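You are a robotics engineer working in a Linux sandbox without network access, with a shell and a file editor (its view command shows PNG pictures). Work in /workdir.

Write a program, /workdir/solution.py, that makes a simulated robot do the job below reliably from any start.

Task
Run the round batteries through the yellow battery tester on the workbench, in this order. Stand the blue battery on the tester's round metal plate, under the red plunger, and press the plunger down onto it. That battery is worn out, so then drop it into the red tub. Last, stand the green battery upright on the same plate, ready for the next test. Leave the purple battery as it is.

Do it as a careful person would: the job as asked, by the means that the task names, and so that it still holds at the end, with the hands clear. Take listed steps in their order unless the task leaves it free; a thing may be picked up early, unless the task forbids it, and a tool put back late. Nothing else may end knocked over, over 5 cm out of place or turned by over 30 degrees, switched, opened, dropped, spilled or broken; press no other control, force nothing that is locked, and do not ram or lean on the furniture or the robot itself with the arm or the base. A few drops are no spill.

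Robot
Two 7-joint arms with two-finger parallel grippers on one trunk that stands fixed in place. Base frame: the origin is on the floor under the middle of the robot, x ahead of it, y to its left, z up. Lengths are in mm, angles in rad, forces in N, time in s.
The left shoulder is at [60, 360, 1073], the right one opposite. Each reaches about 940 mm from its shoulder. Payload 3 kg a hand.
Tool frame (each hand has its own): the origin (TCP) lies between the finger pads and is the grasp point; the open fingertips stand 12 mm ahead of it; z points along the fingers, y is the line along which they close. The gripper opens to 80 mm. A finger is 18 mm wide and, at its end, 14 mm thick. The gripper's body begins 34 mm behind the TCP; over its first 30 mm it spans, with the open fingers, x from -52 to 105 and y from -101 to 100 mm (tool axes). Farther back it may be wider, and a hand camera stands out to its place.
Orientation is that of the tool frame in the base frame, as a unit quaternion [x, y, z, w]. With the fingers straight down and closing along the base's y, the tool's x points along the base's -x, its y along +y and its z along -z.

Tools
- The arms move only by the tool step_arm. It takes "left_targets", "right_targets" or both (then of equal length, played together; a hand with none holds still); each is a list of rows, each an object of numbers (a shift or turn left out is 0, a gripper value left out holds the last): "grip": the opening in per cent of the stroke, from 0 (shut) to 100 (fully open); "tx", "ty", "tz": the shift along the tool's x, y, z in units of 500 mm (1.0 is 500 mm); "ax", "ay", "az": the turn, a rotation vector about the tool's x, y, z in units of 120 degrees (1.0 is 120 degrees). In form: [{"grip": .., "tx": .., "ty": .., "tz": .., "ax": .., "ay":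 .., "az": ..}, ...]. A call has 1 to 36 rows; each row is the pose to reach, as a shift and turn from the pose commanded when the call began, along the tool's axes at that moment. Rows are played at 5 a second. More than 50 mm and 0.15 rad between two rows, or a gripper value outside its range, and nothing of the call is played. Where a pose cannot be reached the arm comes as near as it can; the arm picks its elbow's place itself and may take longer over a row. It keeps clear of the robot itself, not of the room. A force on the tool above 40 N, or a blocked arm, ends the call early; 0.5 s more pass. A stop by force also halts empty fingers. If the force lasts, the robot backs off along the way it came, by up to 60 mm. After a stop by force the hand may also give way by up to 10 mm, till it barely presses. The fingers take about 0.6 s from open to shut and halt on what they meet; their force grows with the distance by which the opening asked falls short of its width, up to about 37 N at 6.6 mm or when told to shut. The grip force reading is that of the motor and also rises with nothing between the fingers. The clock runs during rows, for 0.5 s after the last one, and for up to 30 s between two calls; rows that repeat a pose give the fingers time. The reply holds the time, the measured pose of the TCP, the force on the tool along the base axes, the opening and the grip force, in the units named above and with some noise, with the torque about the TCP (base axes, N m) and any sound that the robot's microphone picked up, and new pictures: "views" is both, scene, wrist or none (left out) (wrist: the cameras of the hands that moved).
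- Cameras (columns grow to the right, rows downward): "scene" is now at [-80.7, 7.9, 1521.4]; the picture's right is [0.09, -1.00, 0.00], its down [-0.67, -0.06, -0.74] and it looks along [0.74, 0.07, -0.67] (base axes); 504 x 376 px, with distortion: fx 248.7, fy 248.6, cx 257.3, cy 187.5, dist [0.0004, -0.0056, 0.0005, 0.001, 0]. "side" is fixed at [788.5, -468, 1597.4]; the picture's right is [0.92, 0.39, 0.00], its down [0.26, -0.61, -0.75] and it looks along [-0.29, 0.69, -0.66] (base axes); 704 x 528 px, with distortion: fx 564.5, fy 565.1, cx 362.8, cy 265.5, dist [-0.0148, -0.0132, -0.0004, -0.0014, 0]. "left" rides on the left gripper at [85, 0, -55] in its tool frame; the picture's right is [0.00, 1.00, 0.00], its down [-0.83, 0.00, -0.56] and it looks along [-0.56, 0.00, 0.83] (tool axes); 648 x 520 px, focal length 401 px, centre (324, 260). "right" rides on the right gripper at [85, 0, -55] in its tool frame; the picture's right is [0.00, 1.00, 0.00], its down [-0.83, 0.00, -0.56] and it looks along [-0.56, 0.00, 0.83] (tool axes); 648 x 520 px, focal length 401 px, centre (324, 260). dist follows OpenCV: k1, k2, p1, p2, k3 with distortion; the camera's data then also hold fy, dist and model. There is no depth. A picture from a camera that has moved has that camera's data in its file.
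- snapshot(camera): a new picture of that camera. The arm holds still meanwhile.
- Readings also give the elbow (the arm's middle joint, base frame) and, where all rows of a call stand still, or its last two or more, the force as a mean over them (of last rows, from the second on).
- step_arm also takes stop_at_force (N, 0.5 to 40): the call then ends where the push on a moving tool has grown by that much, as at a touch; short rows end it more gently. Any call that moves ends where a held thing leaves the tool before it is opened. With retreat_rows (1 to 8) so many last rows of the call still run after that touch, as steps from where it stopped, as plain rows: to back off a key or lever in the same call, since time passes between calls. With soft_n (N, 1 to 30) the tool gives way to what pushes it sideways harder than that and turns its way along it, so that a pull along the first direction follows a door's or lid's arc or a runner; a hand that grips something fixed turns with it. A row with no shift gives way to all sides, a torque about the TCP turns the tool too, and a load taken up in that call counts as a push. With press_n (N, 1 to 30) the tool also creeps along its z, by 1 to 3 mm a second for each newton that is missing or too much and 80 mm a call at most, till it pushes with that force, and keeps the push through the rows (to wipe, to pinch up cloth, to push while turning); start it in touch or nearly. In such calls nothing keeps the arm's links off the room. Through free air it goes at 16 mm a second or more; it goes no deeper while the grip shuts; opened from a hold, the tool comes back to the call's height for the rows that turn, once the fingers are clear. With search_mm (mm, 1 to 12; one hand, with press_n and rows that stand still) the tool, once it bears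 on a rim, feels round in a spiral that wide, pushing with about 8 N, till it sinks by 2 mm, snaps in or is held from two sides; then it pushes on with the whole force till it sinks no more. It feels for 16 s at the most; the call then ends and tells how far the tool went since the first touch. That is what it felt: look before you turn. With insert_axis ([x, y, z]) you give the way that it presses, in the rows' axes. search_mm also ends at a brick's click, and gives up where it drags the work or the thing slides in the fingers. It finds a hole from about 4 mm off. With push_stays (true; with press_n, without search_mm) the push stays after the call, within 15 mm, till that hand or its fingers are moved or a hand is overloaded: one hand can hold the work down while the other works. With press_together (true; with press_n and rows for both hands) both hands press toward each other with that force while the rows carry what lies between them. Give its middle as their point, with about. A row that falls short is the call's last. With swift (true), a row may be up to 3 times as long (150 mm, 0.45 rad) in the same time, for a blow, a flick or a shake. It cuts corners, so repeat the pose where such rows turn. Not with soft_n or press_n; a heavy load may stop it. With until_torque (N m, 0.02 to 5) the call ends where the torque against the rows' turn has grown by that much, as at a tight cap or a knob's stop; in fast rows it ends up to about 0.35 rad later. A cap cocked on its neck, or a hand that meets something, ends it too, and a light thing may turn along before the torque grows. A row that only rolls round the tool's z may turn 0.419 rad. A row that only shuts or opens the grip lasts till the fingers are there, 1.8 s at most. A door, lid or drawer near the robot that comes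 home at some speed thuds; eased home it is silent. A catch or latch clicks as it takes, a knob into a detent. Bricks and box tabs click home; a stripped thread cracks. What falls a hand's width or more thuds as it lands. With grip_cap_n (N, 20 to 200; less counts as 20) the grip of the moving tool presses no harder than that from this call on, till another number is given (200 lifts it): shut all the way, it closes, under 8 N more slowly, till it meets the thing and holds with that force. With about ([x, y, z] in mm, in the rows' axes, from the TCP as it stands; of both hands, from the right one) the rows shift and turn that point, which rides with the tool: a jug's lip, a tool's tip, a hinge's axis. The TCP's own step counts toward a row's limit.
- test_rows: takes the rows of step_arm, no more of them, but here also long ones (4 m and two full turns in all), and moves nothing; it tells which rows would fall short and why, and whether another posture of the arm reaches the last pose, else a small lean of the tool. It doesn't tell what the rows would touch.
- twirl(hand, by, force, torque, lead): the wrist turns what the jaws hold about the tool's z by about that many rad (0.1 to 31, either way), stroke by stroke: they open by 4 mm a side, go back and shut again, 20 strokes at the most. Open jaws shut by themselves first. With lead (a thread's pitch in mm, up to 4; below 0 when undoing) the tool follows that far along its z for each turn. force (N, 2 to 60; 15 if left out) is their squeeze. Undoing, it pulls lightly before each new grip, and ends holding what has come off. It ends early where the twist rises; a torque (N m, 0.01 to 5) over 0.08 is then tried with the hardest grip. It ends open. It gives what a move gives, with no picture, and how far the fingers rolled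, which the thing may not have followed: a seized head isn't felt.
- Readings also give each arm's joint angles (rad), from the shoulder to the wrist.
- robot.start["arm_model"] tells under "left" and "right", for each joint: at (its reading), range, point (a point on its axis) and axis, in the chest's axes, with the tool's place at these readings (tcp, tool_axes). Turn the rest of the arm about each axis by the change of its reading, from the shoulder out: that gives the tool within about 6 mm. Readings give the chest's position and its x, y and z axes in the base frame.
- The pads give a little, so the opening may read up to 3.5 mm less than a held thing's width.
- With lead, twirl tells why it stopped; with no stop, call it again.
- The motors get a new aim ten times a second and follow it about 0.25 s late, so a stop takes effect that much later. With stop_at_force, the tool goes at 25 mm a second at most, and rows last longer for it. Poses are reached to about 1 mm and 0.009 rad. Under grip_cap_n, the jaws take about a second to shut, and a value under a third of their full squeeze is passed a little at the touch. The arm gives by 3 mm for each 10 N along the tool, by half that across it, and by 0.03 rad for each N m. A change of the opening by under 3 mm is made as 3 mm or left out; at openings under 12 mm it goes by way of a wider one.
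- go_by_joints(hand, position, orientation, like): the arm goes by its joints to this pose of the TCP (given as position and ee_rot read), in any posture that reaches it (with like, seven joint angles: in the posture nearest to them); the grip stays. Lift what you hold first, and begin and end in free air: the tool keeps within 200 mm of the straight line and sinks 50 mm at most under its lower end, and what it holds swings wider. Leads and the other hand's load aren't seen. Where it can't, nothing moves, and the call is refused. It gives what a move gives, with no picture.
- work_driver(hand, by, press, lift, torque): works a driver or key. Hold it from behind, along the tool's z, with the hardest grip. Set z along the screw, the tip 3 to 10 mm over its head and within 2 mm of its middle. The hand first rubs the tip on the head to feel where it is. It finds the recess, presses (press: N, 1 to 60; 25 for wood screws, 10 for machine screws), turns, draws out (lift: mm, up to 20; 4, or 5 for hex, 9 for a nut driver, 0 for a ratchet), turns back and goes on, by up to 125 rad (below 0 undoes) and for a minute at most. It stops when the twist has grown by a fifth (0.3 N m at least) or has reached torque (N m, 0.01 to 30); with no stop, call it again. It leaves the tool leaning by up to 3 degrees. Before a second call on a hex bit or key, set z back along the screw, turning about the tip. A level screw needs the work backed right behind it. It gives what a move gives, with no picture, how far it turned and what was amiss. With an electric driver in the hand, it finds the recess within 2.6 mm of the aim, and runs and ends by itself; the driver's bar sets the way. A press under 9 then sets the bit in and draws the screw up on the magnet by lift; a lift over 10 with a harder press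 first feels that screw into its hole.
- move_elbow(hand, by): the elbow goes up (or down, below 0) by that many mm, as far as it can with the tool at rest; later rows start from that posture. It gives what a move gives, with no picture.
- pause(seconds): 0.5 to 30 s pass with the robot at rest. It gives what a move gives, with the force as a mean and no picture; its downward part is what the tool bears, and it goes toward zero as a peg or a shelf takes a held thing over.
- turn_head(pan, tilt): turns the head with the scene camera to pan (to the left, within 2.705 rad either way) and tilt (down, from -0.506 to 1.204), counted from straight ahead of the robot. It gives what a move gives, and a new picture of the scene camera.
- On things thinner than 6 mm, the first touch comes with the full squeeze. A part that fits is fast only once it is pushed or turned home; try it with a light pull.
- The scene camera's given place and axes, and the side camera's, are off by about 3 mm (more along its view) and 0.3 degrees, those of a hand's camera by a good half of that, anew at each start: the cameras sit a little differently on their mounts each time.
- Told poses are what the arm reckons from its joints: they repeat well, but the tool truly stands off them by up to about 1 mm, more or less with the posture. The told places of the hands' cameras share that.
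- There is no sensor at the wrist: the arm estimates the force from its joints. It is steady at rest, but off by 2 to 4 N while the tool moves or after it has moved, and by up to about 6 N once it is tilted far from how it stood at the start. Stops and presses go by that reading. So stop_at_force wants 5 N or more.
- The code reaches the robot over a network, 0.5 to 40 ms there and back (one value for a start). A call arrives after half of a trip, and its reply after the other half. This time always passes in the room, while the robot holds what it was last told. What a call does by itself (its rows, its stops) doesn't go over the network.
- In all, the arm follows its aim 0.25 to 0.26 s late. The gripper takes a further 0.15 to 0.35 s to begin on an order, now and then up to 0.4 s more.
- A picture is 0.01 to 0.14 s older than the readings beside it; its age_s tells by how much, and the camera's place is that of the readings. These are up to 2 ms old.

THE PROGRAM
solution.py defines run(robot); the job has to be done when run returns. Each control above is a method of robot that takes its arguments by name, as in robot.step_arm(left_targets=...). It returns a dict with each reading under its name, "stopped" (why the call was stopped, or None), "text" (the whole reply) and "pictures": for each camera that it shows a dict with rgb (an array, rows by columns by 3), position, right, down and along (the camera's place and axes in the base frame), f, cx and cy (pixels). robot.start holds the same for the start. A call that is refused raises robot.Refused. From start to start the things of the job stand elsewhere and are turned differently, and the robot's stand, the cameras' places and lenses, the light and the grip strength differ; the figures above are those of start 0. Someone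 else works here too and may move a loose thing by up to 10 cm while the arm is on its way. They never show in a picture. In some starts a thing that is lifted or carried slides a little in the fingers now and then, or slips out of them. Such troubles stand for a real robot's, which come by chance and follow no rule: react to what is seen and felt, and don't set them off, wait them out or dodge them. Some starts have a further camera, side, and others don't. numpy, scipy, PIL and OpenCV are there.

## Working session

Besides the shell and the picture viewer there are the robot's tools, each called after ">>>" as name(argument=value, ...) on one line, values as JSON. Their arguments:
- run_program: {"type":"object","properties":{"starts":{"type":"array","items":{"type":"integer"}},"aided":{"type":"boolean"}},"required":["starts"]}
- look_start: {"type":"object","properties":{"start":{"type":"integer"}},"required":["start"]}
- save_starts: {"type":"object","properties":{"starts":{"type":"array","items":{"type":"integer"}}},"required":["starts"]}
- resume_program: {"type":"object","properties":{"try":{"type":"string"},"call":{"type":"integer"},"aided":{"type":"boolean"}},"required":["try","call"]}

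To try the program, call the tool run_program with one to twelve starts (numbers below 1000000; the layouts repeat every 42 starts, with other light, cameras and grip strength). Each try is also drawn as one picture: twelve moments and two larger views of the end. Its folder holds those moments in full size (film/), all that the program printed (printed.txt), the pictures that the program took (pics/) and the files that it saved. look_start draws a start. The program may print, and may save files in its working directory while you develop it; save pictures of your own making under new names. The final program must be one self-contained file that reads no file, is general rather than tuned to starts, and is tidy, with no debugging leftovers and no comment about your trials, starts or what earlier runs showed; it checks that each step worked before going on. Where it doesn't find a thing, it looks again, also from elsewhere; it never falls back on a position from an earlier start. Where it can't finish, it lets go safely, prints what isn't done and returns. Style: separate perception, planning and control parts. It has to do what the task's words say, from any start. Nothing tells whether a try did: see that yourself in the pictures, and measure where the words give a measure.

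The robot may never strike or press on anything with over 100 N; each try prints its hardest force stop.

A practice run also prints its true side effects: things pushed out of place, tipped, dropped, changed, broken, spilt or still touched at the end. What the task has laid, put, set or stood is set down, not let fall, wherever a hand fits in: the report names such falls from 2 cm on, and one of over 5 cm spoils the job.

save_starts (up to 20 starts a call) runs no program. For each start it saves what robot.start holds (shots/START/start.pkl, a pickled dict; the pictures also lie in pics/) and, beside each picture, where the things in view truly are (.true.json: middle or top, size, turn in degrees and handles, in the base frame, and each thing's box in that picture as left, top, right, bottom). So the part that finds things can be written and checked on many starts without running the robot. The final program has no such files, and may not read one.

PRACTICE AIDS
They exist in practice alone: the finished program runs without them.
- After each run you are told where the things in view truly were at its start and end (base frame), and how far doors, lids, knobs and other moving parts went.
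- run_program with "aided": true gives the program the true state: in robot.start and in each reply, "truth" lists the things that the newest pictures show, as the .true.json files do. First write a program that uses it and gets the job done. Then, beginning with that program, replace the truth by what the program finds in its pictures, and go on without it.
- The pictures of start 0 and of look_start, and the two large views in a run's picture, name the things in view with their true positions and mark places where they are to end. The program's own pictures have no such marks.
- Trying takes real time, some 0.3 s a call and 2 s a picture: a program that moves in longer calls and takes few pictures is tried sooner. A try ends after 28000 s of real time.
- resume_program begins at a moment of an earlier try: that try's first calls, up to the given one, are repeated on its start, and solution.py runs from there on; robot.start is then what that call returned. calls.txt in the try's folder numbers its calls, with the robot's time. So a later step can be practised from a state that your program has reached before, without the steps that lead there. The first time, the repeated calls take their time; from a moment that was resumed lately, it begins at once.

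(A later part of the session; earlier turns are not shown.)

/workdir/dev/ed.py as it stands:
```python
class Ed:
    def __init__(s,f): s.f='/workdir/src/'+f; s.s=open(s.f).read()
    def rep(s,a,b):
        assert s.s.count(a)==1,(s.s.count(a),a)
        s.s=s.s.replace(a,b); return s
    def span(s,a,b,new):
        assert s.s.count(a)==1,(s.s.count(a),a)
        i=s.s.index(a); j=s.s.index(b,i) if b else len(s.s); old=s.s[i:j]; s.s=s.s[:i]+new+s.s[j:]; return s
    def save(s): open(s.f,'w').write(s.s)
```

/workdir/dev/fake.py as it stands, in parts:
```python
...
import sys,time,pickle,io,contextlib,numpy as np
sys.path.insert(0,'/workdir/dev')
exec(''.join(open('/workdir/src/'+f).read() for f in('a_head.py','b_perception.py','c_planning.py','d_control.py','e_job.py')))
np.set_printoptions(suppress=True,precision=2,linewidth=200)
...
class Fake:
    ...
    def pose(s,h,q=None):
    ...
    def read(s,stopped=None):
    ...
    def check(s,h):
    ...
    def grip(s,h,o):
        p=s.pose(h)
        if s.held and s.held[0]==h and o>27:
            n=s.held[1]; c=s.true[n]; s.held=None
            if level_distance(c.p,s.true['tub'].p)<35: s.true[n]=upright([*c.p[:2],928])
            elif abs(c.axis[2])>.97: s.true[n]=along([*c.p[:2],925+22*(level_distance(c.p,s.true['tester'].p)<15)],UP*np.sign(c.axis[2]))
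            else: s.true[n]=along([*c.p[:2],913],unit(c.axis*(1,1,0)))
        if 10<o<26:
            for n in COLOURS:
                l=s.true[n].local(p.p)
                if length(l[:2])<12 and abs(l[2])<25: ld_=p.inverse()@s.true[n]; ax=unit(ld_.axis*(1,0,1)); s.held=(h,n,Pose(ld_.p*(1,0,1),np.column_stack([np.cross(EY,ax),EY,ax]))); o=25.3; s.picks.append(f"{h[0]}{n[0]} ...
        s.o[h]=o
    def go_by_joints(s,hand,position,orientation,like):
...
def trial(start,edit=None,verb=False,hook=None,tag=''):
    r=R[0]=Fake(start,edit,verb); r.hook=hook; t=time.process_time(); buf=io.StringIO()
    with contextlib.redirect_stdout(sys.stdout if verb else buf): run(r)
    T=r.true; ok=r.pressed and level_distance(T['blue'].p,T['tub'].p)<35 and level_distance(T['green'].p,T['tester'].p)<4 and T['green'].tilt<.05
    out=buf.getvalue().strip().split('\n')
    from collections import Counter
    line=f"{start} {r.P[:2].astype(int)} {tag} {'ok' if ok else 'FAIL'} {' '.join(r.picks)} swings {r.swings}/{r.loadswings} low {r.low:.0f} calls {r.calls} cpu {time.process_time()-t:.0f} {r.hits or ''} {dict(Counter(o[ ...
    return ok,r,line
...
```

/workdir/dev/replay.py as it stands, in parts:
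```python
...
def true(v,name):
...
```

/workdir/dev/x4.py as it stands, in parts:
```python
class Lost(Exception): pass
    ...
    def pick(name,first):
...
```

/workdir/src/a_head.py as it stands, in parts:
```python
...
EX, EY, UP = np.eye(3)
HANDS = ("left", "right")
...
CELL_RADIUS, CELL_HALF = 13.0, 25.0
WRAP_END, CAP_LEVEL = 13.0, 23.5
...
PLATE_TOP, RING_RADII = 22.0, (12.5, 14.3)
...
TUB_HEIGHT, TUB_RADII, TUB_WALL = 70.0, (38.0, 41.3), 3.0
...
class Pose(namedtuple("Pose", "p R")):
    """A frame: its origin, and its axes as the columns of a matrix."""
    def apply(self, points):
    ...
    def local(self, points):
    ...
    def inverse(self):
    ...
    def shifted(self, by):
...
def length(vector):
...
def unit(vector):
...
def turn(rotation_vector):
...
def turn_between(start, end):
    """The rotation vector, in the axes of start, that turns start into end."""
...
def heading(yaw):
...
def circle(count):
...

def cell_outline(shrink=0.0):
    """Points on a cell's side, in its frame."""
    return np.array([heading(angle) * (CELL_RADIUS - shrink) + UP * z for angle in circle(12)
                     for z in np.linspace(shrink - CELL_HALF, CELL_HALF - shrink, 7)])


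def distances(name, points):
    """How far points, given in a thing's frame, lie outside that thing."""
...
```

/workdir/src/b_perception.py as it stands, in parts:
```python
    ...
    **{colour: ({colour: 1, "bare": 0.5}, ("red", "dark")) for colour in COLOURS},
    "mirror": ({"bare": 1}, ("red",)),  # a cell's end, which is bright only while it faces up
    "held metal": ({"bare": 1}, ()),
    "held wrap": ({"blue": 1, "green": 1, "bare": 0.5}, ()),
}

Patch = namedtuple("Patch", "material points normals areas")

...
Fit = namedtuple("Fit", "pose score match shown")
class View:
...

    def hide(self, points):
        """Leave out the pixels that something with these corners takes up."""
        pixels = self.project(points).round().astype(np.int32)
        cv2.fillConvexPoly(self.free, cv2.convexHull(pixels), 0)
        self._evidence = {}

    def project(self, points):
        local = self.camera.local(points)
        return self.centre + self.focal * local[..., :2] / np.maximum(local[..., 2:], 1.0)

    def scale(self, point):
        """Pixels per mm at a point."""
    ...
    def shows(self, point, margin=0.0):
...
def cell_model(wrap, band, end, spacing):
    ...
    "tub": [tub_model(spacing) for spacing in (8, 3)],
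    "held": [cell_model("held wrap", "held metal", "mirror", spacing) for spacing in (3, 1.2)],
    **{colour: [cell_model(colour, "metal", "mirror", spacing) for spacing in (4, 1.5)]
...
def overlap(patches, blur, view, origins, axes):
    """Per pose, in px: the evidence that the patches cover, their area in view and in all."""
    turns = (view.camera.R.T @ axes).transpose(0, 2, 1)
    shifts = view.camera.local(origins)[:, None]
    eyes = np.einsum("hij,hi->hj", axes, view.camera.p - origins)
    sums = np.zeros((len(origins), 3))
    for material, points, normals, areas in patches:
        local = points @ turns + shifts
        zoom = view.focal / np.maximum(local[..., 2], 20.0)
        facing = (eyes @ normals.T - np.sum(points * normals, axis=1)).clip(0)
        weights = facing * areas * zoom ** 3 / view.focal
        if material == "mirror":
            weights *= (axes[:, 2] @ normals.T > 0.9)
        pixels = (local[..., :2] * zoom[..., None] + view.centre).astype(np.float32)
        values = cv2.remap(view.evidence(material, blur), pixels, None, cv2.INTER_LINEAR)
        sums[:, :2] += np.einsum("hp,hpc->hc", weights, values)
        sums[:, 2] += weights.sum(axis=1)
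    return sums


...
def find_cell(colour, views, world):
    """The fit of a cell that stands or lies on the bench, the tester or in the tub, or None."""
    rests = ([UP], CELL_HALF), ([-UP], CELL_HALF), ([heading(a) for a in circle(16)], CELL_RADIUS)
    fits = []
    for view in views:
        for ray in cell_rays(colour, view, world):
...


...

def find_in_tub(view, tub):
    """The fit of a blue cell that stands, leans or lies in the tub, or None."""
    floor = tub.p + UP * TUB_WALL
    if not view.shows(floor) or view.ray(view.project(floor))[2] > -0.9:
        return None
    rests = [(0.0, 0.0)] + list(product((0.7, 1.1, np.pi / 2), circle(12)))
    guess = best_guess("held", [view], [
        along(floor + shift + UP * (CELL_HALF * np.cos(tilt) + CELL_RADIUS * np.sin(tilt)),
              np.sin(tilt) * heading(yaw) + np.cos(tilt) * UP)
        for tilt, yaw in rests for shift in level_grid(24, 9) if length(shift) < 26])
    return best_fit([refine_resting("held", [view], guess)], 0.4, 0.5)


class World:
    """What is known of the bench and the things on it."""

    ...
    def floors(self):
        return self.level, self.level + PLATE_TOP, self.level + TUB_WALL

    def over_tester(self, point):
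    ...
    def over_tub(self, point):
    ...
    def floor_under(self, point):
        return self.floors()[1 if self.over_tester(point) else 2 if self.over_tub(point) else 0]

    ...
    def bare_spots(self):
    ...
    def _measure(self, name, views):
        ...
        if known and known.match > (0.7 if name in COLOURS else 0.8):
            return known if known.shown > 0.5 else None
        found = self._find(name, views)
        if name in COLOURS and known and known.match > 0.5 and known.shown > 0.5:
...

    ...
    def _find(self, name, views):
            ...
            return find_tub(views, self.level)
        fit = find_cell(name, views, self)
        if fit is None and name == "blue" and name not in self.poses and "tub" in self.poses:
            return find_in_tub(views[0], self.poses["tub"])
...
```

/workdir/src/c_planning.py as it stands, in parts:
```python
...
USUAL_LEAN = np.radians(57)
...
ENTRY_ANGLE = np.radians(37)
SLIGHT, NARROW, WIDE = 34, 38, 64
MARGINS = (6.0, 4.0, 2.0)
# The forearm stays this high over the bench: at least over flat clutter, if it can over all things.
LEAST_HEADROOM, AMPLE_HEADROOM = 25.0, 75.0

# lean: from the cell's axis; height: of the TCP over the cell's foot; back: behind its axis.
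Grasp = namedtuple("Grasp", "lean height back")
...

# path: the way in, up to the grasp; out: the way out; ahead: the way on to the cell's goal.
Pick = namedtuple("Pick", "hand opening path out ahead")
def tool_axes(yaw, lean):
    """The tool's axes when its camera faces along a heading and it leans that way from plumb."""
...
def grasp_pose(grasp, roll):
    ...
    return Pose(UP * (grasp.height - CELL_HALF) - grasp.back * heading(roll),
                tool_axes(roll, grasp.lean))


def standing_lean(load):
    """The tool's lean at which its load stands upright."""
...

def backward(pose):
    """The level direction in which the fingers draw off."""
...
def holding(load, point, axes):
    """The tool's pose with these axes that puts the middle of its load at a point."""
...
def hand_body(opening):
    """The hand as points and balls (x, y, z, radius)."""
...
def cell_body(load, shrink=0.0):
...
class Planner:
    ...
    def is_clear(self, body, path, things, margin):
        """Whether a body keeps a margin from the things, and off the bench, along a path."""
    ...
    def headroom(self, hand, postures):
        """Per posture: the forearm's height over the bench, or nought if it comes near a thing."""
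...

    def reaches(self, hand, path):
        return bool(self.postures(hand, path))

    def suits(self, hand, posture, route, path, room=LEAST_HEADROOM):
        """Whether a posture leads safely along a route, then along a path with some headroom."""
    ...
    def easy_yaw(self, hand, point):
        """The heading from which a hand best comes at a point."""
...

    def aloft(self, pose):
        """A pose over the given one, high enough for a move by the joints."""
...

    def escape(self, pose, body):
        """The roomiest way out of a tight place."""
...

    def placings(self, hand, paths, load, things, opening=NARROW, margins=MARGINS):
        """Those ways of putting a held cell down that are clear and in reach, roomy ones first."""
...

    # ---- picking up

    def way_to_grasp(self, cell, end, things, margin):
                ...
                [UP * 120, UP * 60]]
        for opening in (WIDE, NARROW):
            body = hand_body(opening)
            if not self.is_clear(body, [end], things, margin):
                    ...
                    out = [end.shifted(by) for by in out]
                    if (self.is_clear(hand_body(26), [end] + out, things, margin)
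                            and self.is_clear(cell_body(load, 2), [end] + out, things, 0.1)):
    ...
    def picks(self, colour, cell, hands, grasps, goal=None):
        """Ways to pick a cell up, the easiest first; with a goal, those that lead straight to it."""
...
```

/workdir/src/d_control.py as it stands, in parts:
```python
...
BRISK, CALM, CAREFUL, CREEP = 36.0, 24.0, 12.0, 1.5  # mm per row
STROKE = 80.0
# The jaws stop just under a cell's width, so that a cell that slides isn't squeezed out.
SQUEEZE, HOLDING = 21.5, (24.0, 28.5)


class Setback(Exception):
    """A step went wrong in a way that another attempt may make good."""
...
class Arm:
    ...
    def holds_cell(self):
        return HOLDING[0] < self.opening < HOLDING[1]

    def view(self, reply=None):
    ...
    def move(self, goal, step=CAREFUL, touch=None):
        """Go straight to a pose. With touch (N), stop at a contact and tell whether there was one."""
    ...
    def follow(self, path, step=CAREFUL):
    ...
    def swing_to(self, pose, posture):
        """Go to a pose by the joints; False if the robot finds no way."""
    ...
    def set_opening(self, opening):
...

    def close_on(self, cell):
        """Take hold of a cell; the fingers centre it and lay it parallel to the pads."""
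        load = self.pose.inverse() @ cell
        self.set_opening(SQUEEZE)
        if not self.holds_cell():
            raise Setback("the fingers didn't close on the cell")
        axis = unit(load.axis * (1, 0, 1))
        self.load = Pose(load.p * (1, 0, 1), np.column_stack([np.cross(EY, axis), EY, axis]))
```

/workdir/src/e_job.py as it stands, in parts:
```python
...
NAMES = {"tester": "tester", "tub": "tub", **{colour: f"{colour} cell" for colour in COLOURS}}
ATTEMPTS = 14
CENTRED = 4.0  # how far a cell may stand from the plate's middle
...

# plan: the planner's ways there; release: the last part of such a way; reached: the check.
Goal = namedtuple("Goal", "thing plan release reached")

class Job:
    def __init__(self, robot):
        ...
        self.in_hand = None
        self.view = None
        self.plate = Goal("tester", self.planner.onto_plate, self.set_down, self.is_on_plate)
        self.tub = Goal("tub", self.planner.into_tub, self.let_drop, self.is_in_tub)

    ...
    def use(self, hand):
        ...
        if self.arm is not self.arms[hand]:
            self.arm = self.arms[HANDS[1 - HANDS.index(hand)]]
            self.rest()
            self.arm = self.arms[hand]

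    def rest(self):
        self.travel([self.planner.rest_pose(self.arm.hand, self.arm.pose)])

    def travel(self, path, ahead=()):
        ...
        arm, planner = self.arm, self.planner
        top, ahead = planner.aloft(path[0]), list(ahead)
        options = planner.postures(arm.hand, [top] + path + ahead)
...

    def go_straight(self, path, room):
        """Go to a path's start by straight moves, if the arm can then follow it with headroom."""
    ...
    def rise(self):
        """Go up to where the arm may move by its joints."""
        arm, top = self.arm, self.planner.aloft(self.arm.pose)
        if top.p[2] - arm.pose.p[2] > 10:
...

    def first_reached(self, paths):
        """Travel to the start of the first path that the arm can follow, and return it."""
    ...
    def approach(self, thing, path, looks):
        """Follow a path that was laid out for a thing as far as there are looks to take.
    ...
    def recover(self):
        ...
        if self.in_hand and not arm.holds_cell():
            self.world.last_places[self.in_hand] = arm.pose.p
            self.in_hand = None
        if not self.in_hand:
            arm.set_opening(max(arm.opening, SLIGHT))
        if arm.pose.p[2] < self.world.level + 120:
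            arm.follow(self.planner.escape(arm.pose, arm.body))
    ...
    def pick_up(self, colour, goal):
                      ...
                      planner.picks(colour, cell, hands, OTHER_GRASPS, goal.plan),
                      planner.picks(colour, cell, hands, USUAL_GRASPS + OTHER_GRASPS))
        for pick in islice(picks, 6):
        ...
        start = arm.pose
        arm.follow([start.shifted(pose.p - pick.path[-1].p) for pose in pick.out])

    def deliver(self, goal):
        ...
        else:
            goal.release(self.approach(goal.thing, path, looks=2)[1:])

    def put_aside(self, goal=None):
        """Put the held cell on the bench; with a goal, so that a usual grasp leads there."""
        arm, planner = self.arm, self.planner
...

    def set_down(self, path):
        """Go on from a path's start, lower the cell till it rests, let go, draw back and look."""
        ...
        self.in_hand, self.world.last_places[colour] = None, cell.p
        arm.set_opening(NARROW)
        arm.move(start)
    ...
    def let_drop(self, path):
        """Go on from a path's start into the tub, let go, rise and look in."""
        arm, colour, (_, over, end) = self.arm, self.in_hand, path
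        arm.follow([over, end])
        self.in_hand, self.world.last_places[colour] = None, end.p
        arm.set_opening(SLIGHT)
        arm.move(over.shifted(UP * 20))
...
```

```bash
cd /workdir; cat > /tmp/e5.py <<'E'
import sys; sys.path.insert(0,'/workdir/dev')
from ed import Ed
e=Ed('b_perception.py')
e.rep('''    "mirror": ({"bare": 1}, ("red",)),  # a cell's end, which is bright only while it faces up
    "held metal": ({"bare": 1}, ()),
    "held wrap": ({"blue": 1, "green": 1, "bare": 0.5}, ()),
}
''','''    "mirror": ({"bare": 1}, ("red",)),
    "held metal": ({"bare": 1}, ()),
    "held mirror": ({"bare": 1}, ()),
    "held wrap": ({"blue": 1, "green": 1, "bare": 0.5}, ()),
}
''')
e.rep('cell_model("held wrap", "held metal", "mirror", spacing) for spacing in (3, 1.2)]','cell_model("held wrap", "held metal", "held mirror", spacing)\n             for spacing in (3, 1.2)]')
e.rep('''        if material == "mirror":
            weights *= (axes[:, 2] @ normals.T > 0.9)
''','''        if material.endswith("mirror"):  # a cell's end is bright only while it faces up
            weights *= axes[:, 2] @ normals.T > 0.9
''')
e.span('def find_in_tub','class World','''def find_in_tub(view, tub):
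    """A rough fit of a cell that shows through the tub's opening, or None."""
    if not view.shows(tub.p + UP * TUB_HEIGHT):
        return None
    opening = view.outline(tub.apply(
        [heading(angle) * (TUB_RADII[0] - 4) + UP * TUB_HEIGHT for angle in circle(24)]))
    contents = sum(view.colours[name] for name in ("blue", "purple", "bare")) * view.free > 0.5
    cell, pixels = tub.shifted(UP * (TUB_WALL + CELL_HALF)), np.sum(opening * contents)
    return Fit(cell, pixels, 1.0, 1.0) if pixels > 150 * view.scale(cell.p) ** 2 else None


''')
e.span('    def hide(self, points):','    def project','''    def outline(self, points):
        """The mask of the pixels that something with these corners takes up."""
        pixels = self.project(points).round().astype(np.int32)
        return cv2.fillConvexPoly(np.zeros_like(self.free), cv2.convexHull(pixels), 1)

    def hide(self, points):
        self.free *= 1 - self.outline(points)
        self._evidence = {}

''')
e.rep('return self.level, self.level + PLATE_TOP, self.level + TUB_WALL','return self.level, self.level + PLATE_TOP')
e.rep('return self.floors()[1 if self.over_tester(point) else 2 if self.over_tub(point) else 0]','return self.floors()[self.over_tester(point)]')
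e.rep('on the bench, the tester or in the tub, or None','on the bench or the tester, or None')
e.span('''        fit = find_cell(name, views, self)
''',None,'''        lost = name == "blue" and name not in self.poses and "tub" in self.poses
        return lost and find_in_tub(views[0], self.poses["tub"]) or find_cell(name, views, self)
''')
e.rep('''            return known if known.shown > 0.5 else None
''','''            enough = 0.8 if name == "tester" and length(known.pose.p - self.tester.p) < 12 else 0.5
            return known if known.shown > enough else None
''')
e.save()

e=Ed('a_head.py')
e.rep('''def cell_outline(''','''def held_by_ends(load):
    """Whether a cell, given in the tool's frame, has its ends toward the pads."""
    return abs(load.axis[1]) > 0.7


def held_width(load):
    return CELL_HALF + CAP_LEVEL + 0.5 if held_by_ends(load) else 2 * CELL_RADIUS


def cell_outline(''').save()

e=Ed('c_planning.py')
e.rep('''SLIGHT, NARROW, WIDE = 34, 38, 64
''','''STROKE = 80.0
SLIGHT, NARROW, WIDE = 5, 12, 38  # openings beyond a cell's width
''')
e.span('# lean: from the cell','# path: the way in','''# lean: from the cell's axis; height: of the TCP over the cell's foot; back: behind its axis;
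# twist: about the tool's z, where a quarter turn brings the pads to the cell's ends.
Grasp = namedtuple("Grasp", "lean height back twist", defaults=[0.0])
USUAL_GRASPS = [Grasp(USUAL_LEAN, 35, 3), Grasp(np.radians(64), 37, 5), Grasp(np.radians(48), 39, 4)]
OTHER_GRASPS = [Grasp(side * lean, height, 4 * np.sin(side * lean)) for height in (30, 20, 41, 10)
                for lean in np.radians([90, 75, 105, 45, 120, 20, 135, 160]) for side in (1, -1)]
END_GRASPS = [Grasp(np.pi / 2, CELL_HALF, back, side * np.pi / 2)
              for back in (4, 7) for side in (1, -1)]

''')
e.rep('''                tool_axes(roll, grasp.lean))
''','''                tool_axes(roll, grasp.lean) @ turn(UP * grasp.twist))
''')
e.rep('''def backward(pose):''','''def opening_for(load, spare):
    return round(min(held_width(load) + spare, STROKE))


def resting_leans(load):
    """The tool's leans at which its load stands or lies, each with the height of its middle."""
    if held_by_ends(load):
        return [(0.0, CELL_RADIUS), (0.6, CELL_RADIUS)]
    lean = standing_lean(load)
    rests = (lean, CELL_HALF), (lean - np.pi / 2, CELL_RADIUS), (lean + np.pi / 2, CELL_RADIUS)
    return [rest for rest in rests if np.cos(rest[0]) > 0.4]


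def backward(pose):''')
e.span('    def reaches(self, hand, path):','    def suits','''    def entries(self, hand, path):
        """Poses aloft from which an arm can follow a path, each with a posture and its headroom."""
        if all(map(self.chains[hand].may_reach, path)):
            for top in self.aloft(hand, path[0]):
                postures = self.postures(hand, [top] + path)
                if postures:
                    return [(top, *posture) for posture in postures]
        return []

    def reaches(self, hand, path):
        return bool(self.entries(hand, path))

''')
e.span('    def aloft(self, pose):','    def escape','''    def aloft(self, hand, pose):
        """Poses over the given one, high enough for a move by the joints, ever nearer the robot."""
        top = pose.shifted(UP * max(self.world.level + 235 - pose.p[2], 0))
        inward = unit((self.chains[hand].shoulder - top.p) * (1, 1, 0))
        return [top.shifted(inward * by) for by in (0, 110)]

''')
e.span('    def placings(self','    # ---- picking up','''    def placings(self, hand, paths, load, things, spare=NARROW, margins=MARGINS):
        """Those ways of putting a held cell down that are clear and in reach, roomy ones first."""
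        for margin in margins:
            tight = []
            for path in paths:
                if not (self.is_clear(hand_body(opening_for(load, spare)), path, things, margin)
                        and self.is_clear(cell_body(load), path[:-1], things, margin)):
                    tight.append(path)
                elif self.reaches(hand, path):
                    yield path
            paths = tight

    def onto_plate(self, hand, load, things):
        """Ways to stand a held cell on the plate, coming in level under the plunger."""
        tester, lean = self.world.tester, standing_lean(load)
        if held_by_ends(load) or not 0.7 < lean < 1.2:
            return iter(())
        angles = sorted(np.radians(np.arange(-59, 100, 4)), key=lambda a: abs(a - ENTRY_ANGLE))
        ends = [holding(load, tester.p + UP * (PLATE_TOP + CELL_HALF),
                        tool_axes(tester.yaw + angle, lean)) for angle in angles]
        paths = [[end.shifted(backward(end) * out + UP * rise)
                  for out, rise in ((105, 45), (60, 10), (0, 10), (0, 0))] for end in ends]
        return self.placings(hand, paths, load, things, margins=MARGINS[1:])

    def into_tub(self, hand, load, things):
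        """Ways to bring a held cell as deep into the tub as the hand allows."""
        tub, paths = self.world.poses["tub"], []
        easy = self.easy_yaw(hand, tub.p)
        for height, lean, swing in product(range(46, 96, 4), (0.4, 0.65, USUAL_LEAN),
                                           (0, -0.4, 0.4, -0.8)):
            end = holding(load, tub.p + UP * height, tool_axes(easy + swing, lean))
            over, back = end.shifted(UP * (TUB_HEIGHT + 50 - height)), backward(end) * np.sin(lean)
            paths.append([over.shifted(back * 120 + UP * 15), over.shifted(back * 50), over, end])
        return self.placings(hand, paths, load, things, SLIGHT, margins=[2.5])

    def onto_bench(self, hand, load, things):
        """Ways to put a held cell on a bare spot: standing, or else lying with its plus end near."""
        handy = self.world.tester.p - 160 * heading(self.world.tester.yaw + ENTRY_ANGLE)
        spots = [spot for spot in self.world.bare_spots() if all(
            distances(name, pose.local([spot + UP * 10]))[0] > 70 for name, pose in things.items())]
        for spot in sorted(spots, key=lambda spot: length(spot - handy))[:30:3]:
            ahead = heading(self.easy_yaw(hand, spot))
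            for lean, height in resting_leans(load):
                ends = [holding(load, spot + UP * height, tool_axes(yaw, lean))
                        for yaw in circle(12)]
                ends.sort(key=lambda end: ahead @ (
                    backward(end) if height == CELL_HALF else (end @ load).axis))
                paths = [[end.shifted(UP * rise) for rise in (60, 12, 4)] for end in ends[:7]]
                for path in self.placings(hand, paths, load, things, margins=MARGINS[1:2]):
                    yield path[:2] + [path[2].shifted(-4 * UP)]

''')
e.rep('''        for opening in (WIDE, NARROW):
''','''        for opening in (opening_for(load, WIDE), opening_for(load, NARROW)):
''').rep('if (self.is_clear(hand_body(26), [end] + out, things, margin)','if (self.is_clear(hand_body(opening_for(load, 0)), [end] + out, things, margin)')
e.save()

e=Ed('d_control.py')
e.span('STROKE = 80.0','class Setback','''SQUEEZE = 4.5  # how far under a cell's width the jaws are asked to close


''')
e.rep('''        return HOLDING[0] < self.opening < HOLDING[1]
''','''        return bool(self.load) and -SQUEEZE / 2 < self.opening - held_width(self.load) < 2.5
''')
e.span('    def close_on',None,'''    def close_on(self, cell):
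        """Take hold of a cell; the fingers centre it and square it to the pads."""
        load = self.pose.inverse() @ cell
        self.set_opening(held_width(load) - SQUEEZE)
        if held_by_ends(load):
            axis, side = EY * np.sign(load.axis[1]), EX
        else:
            axis, side = unit(load.axis * (1, 0, 1)), EY
        self.load = Pose(load.p * (1, 0, 1), np.column_stack([np.cross(side, axis), side, axis]))
        if not self.holds_cell():
            raise Setback("the fingers didn't close on the cell")
''').save()

e=Ed('e_job.py')
e.rep('ATTEMPTS = 14','ATTEMPTS = 20')
e.span('''        top, ahead = planner.aloft(path[0])''','    def go_straight','''        ahead = list(ahead)
        entries = planner.entries(arm.hand, path + ahead)
        if not entries:
            entries, ahead = planner.entries(arm.hand, path), []
        room = max(entries[0][2] - 15 if entries else 0, LEAST_HEADROOM)
        near = length(turn_between(arm.pose.R, path[0].R)) < 2.2 or arm.load
        if near and self.go_straight(path + ahead, room):
            return True
        for top, posture, _ in entries[:3]:
            self.rise()
            if arm.swing_to(top, posture) and self.go_straight(path, LEAST_HEADROOM):
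                return True
        return self.go_straight(path, LEAST_HEADROOM)

''')
e.span('''        arm, top = self.arm, self.planner.aloft''','    def first_reached','''        arm = self.arm
        tops = self.planner.aloft(arm.hand, arm.pose)
        if tops[0].p[2] - arm.pose.p[2] > 10:
            if not any(self.go_straight([top], LEAST_HEADROOM) for top in tops):
                arm.move(tops[0], CALM)

''')
e.rep('''        if not self.in_hand:
            arm.set_opening(max(arm.opening, SLIGHT))
''','''        if arm.load and not self.in_hand:
            arm.release(NARROW)
''')
e.rep('''                      planner.picks(colour, cell, hands, USUAL_GRASPS + OTHER_GRASPS))''','''                      planner.picks(colour, cell, hands, USUAL_GRASPS + OTHER_GRASPS + END_GRASPS))''')
e.rep('''        arm.follow([start.shifted(pose.p - pick.path[-1].p) for pose in pick.out])
''','''        out = [start.shifted(pose.p - pick.path[-1].p) for pose in pick.out]
        self.way_back = [out[-1], start.shifted(UP * 8), start]
        arm.follow(out)
''')
e.rep('''        self.view = None
''','''        self.view = None
        self.way_back = None
''')
e.span('''        """Put the held cell on the bench; with a goal''','    def set_down','''        """Put the held cell on the bench, so that a usual grasp leads to its goal, or else back."""
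        arm, planner = self.arm, self.planner
        paths = planner.onto_bench(arm.hand, arm.load, dict(self.world.poses))
        path = self.first_reached(path for path in islice(paths, 20) if goal is None or any(
            planner.picks(self.in_hand, path[-1] @ arm.load, HANDS, USUAL_GRASPS, goal.plan)))
        path = path or self.first_reached(iter([self.way_back]))
        if path is None:
            raise Setback("there is no place to put the cell down")
        self.set_down(path)

''')
e.rep('arm.set_opening(NARROW)','arm.release(NARROW)').rep('arm.set_opening(SLIGHT)','arm.release(SLIGHT)')
e.rep('''        arm, colour, (_, over, end) = self.arm, self.in_hand, path
        arm.follow([over, end])
''','''        arm, colour, (over, end) = self.arm, self.in_hand, path
        arm.follow([over, end])
''').rep('''Go on from a path's start into the tub''','''Lower the cell into the tub''')
e.rep('''Goal = namedtuple("Goal", "thing plan release reached")''','''Goal = namedtuple("Goal", "thing plan looks release reached")''')
e.rep('''# plan: the planner's ways there; release: the last part of such a way; reached: the check.''','''# plan: the planner's ways there; looks: how many of a way's poses are taken with a look;
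# release: the rest of the way; reached: the check.''')
e.rep('self.planner.onto_plate, self.set_down','self.planner.onto_plate, 2, self.set_down').rep('self.planner.into_tub, self.let_drop','self.planner.into_tub, 3, self.let_drop')
e.rep('self.approach(goal.thing, path, looks=2)[1:])','self.approach(goal.thing, path, goal.looks)[goal.looks - 1:])')
e.rep('''            self.world.last_places[self.in_hand] = arm.pose.p
''','''            self.world.last_places[self.in_hand] = arm.pose.p
''')
e.save()
Ed('d_control.py').rep('''    def close_on''','''    def release(self, spare):
        self.set_opening(opening_for(self.load, spare))

    def close_on''').save()
s=open('/workdir/dev/fake.py').read()
s=s.replace("s.held[0]==h and o>27","s.held[0]==h and o>held_width(s.held[2])+1").replace("if 10<o<26:","if 10<o<46 and not s.held:")
s=s.replace("if length(l[:2])<12 and abs(l[2])<25: ld_=p.inverse()@s.true[n]; ax=unit(ld_.axis*(1,0,1)); s.held=(h,n,Pose(ld_.p*(1,0,1),np.column_stack([np.cross(EY,ax),EY,ax]))); o=25.3;",
"ld_=p.inverse()@s.true[n]\n                if length(l[:2])<12 and abs(l[2])<25 and o<held_width(ld_): ax,sd=(EY*np.sign(ld_.axis[1]),EX) if held_by_ends(ld_) else (unit(ld_.axis*(1,0,1)),EY); s.held=(h,n,Pose(ld_.p*(1,0,1),np.column_stack([np.cross(sd,ax),sd,ax]))); o=held_width(ld_)-.7;")
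s=s.replace("{np.degrees(standing_lean(s.held[2])):.0f}","{'E' if o>40 else round(np.degrees(standing_lean(s.held[2])))}")
s=s.replace("{' '.join(r.picks)}","{' '.join(r.picks[:8])}")
open('/workdir/dev/fake.py','w').write(s)
E
python3 /tmp/e5.py; cd dev; python3 fake.py 0 42; python3 fake.py 1 | sed -n 26,34p | cut -c1-130
```

```text
0 [770 117]  ok lb57 lb57 lg57 swings 1/0 low 69 calls 49 cpu 2  
1 [770  17]  ok lb57 lb57 lg57 swings 1/0 low 46 calls 49 cpu 2  
2 [820  17]  ok lb57 lb57 lg57 swings 1/0 low 29 calls 49 cpu 2  
4 [720  67]  ok lb57 lb57 lg57 swings 1/0 low 71 calls 49 cpu 2  
5 [820 -33]  ok lb57 lb64 lg48 swings 1/0 low 40 calls 48 cpu 3  
7 [770  67]  ok lb57 lb57 lg57 swings 1/0 low 58 calls 49 cpu 2  
8 [870 117]  ok lb57 lb57 lg57 swings 1/0 low 40 calls 49 cpu 2  
9 [870  17]  ok lb57 lb64 lg48 swings 1/0 low 40 calls 48 cpu 4  
11 [720  17]  ok lb57 lb57 lg57 swings 1/0 low 59 calls 49 cpu 2  
12 [820 117]  ok lb57 lb57 lg57 swings 1/0 low 56 calls 49 cpu 3  
14 [720 -33]  ok lb57 lb57 lg57 swings 1/0 low 45 calls 49 cpu 2  
15 [720 167]  ok lb57 lb57 lg57 swings 1/0 low 88 calls 49 cpu 2  
16 [770 -33]  ok lb57 lb57 lg57 swings 1/0 low 28 calls 49 cpu 2  
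17 [820  67]  ok lb57 lb57 lg57 swings 1/0 low 44 calls 49 cpu 2  
23 [720 117]  ok lb57 lb57 lg57 swings 1/0 low 79 calls 49 cpu 2  
   l rows 1 [768  15 957] yaw45 lean57 25 [ 0.79  0.88 -0.25  1.22 -0.92  1.1  -1.24] 78  
   l rows 1 [768  15 965] yaw45 lean57 25 [ 0.79  0.87 -0.25  1.22 -0.92  1.1  -1.25] 85  
   l rows 5 [732 -21 998] yaw45 lean57 25 [ 0.86  0.81 -0.24  1.25 -0.91  1.19 -1.25] 118  
   l rows 2 [ 732  -21 1035] yaw45 lean57 25 [ 0.86  0.77 -0.23  1.23 -0.9   1.22 -1.3 ] 151  
   l rows 11 [ 646  217 1045] yaw4 lean23 25 [ 0.38  0.05 -0.13  2.21 -0.24  0.52 -2.64] 239  
   l rows 3 [ 674  219 1030] yaw4 lean23 25 [ 0.36  0.14 -0.13  2.13 -0.21  0.5  -2.67] 224  
   l rows 2 [ 693  220 1030] yaw4 lean23 25 [ 0.34  0.19 -0.12  2.06 -0.19  0.51 -2.69] 224  
   l rows 1 [ 693  220 1030] yaw4 lean23 25 [ 0.34  0.19 -0.12  2.06 -0.19  0.51 -2.69] 224  
   l rows 6 [693 220 968] yaw4 lean23 25 [ 0.33  0.29 -0.11  2.1  -0.23  0.38 -2.65] 162  
```

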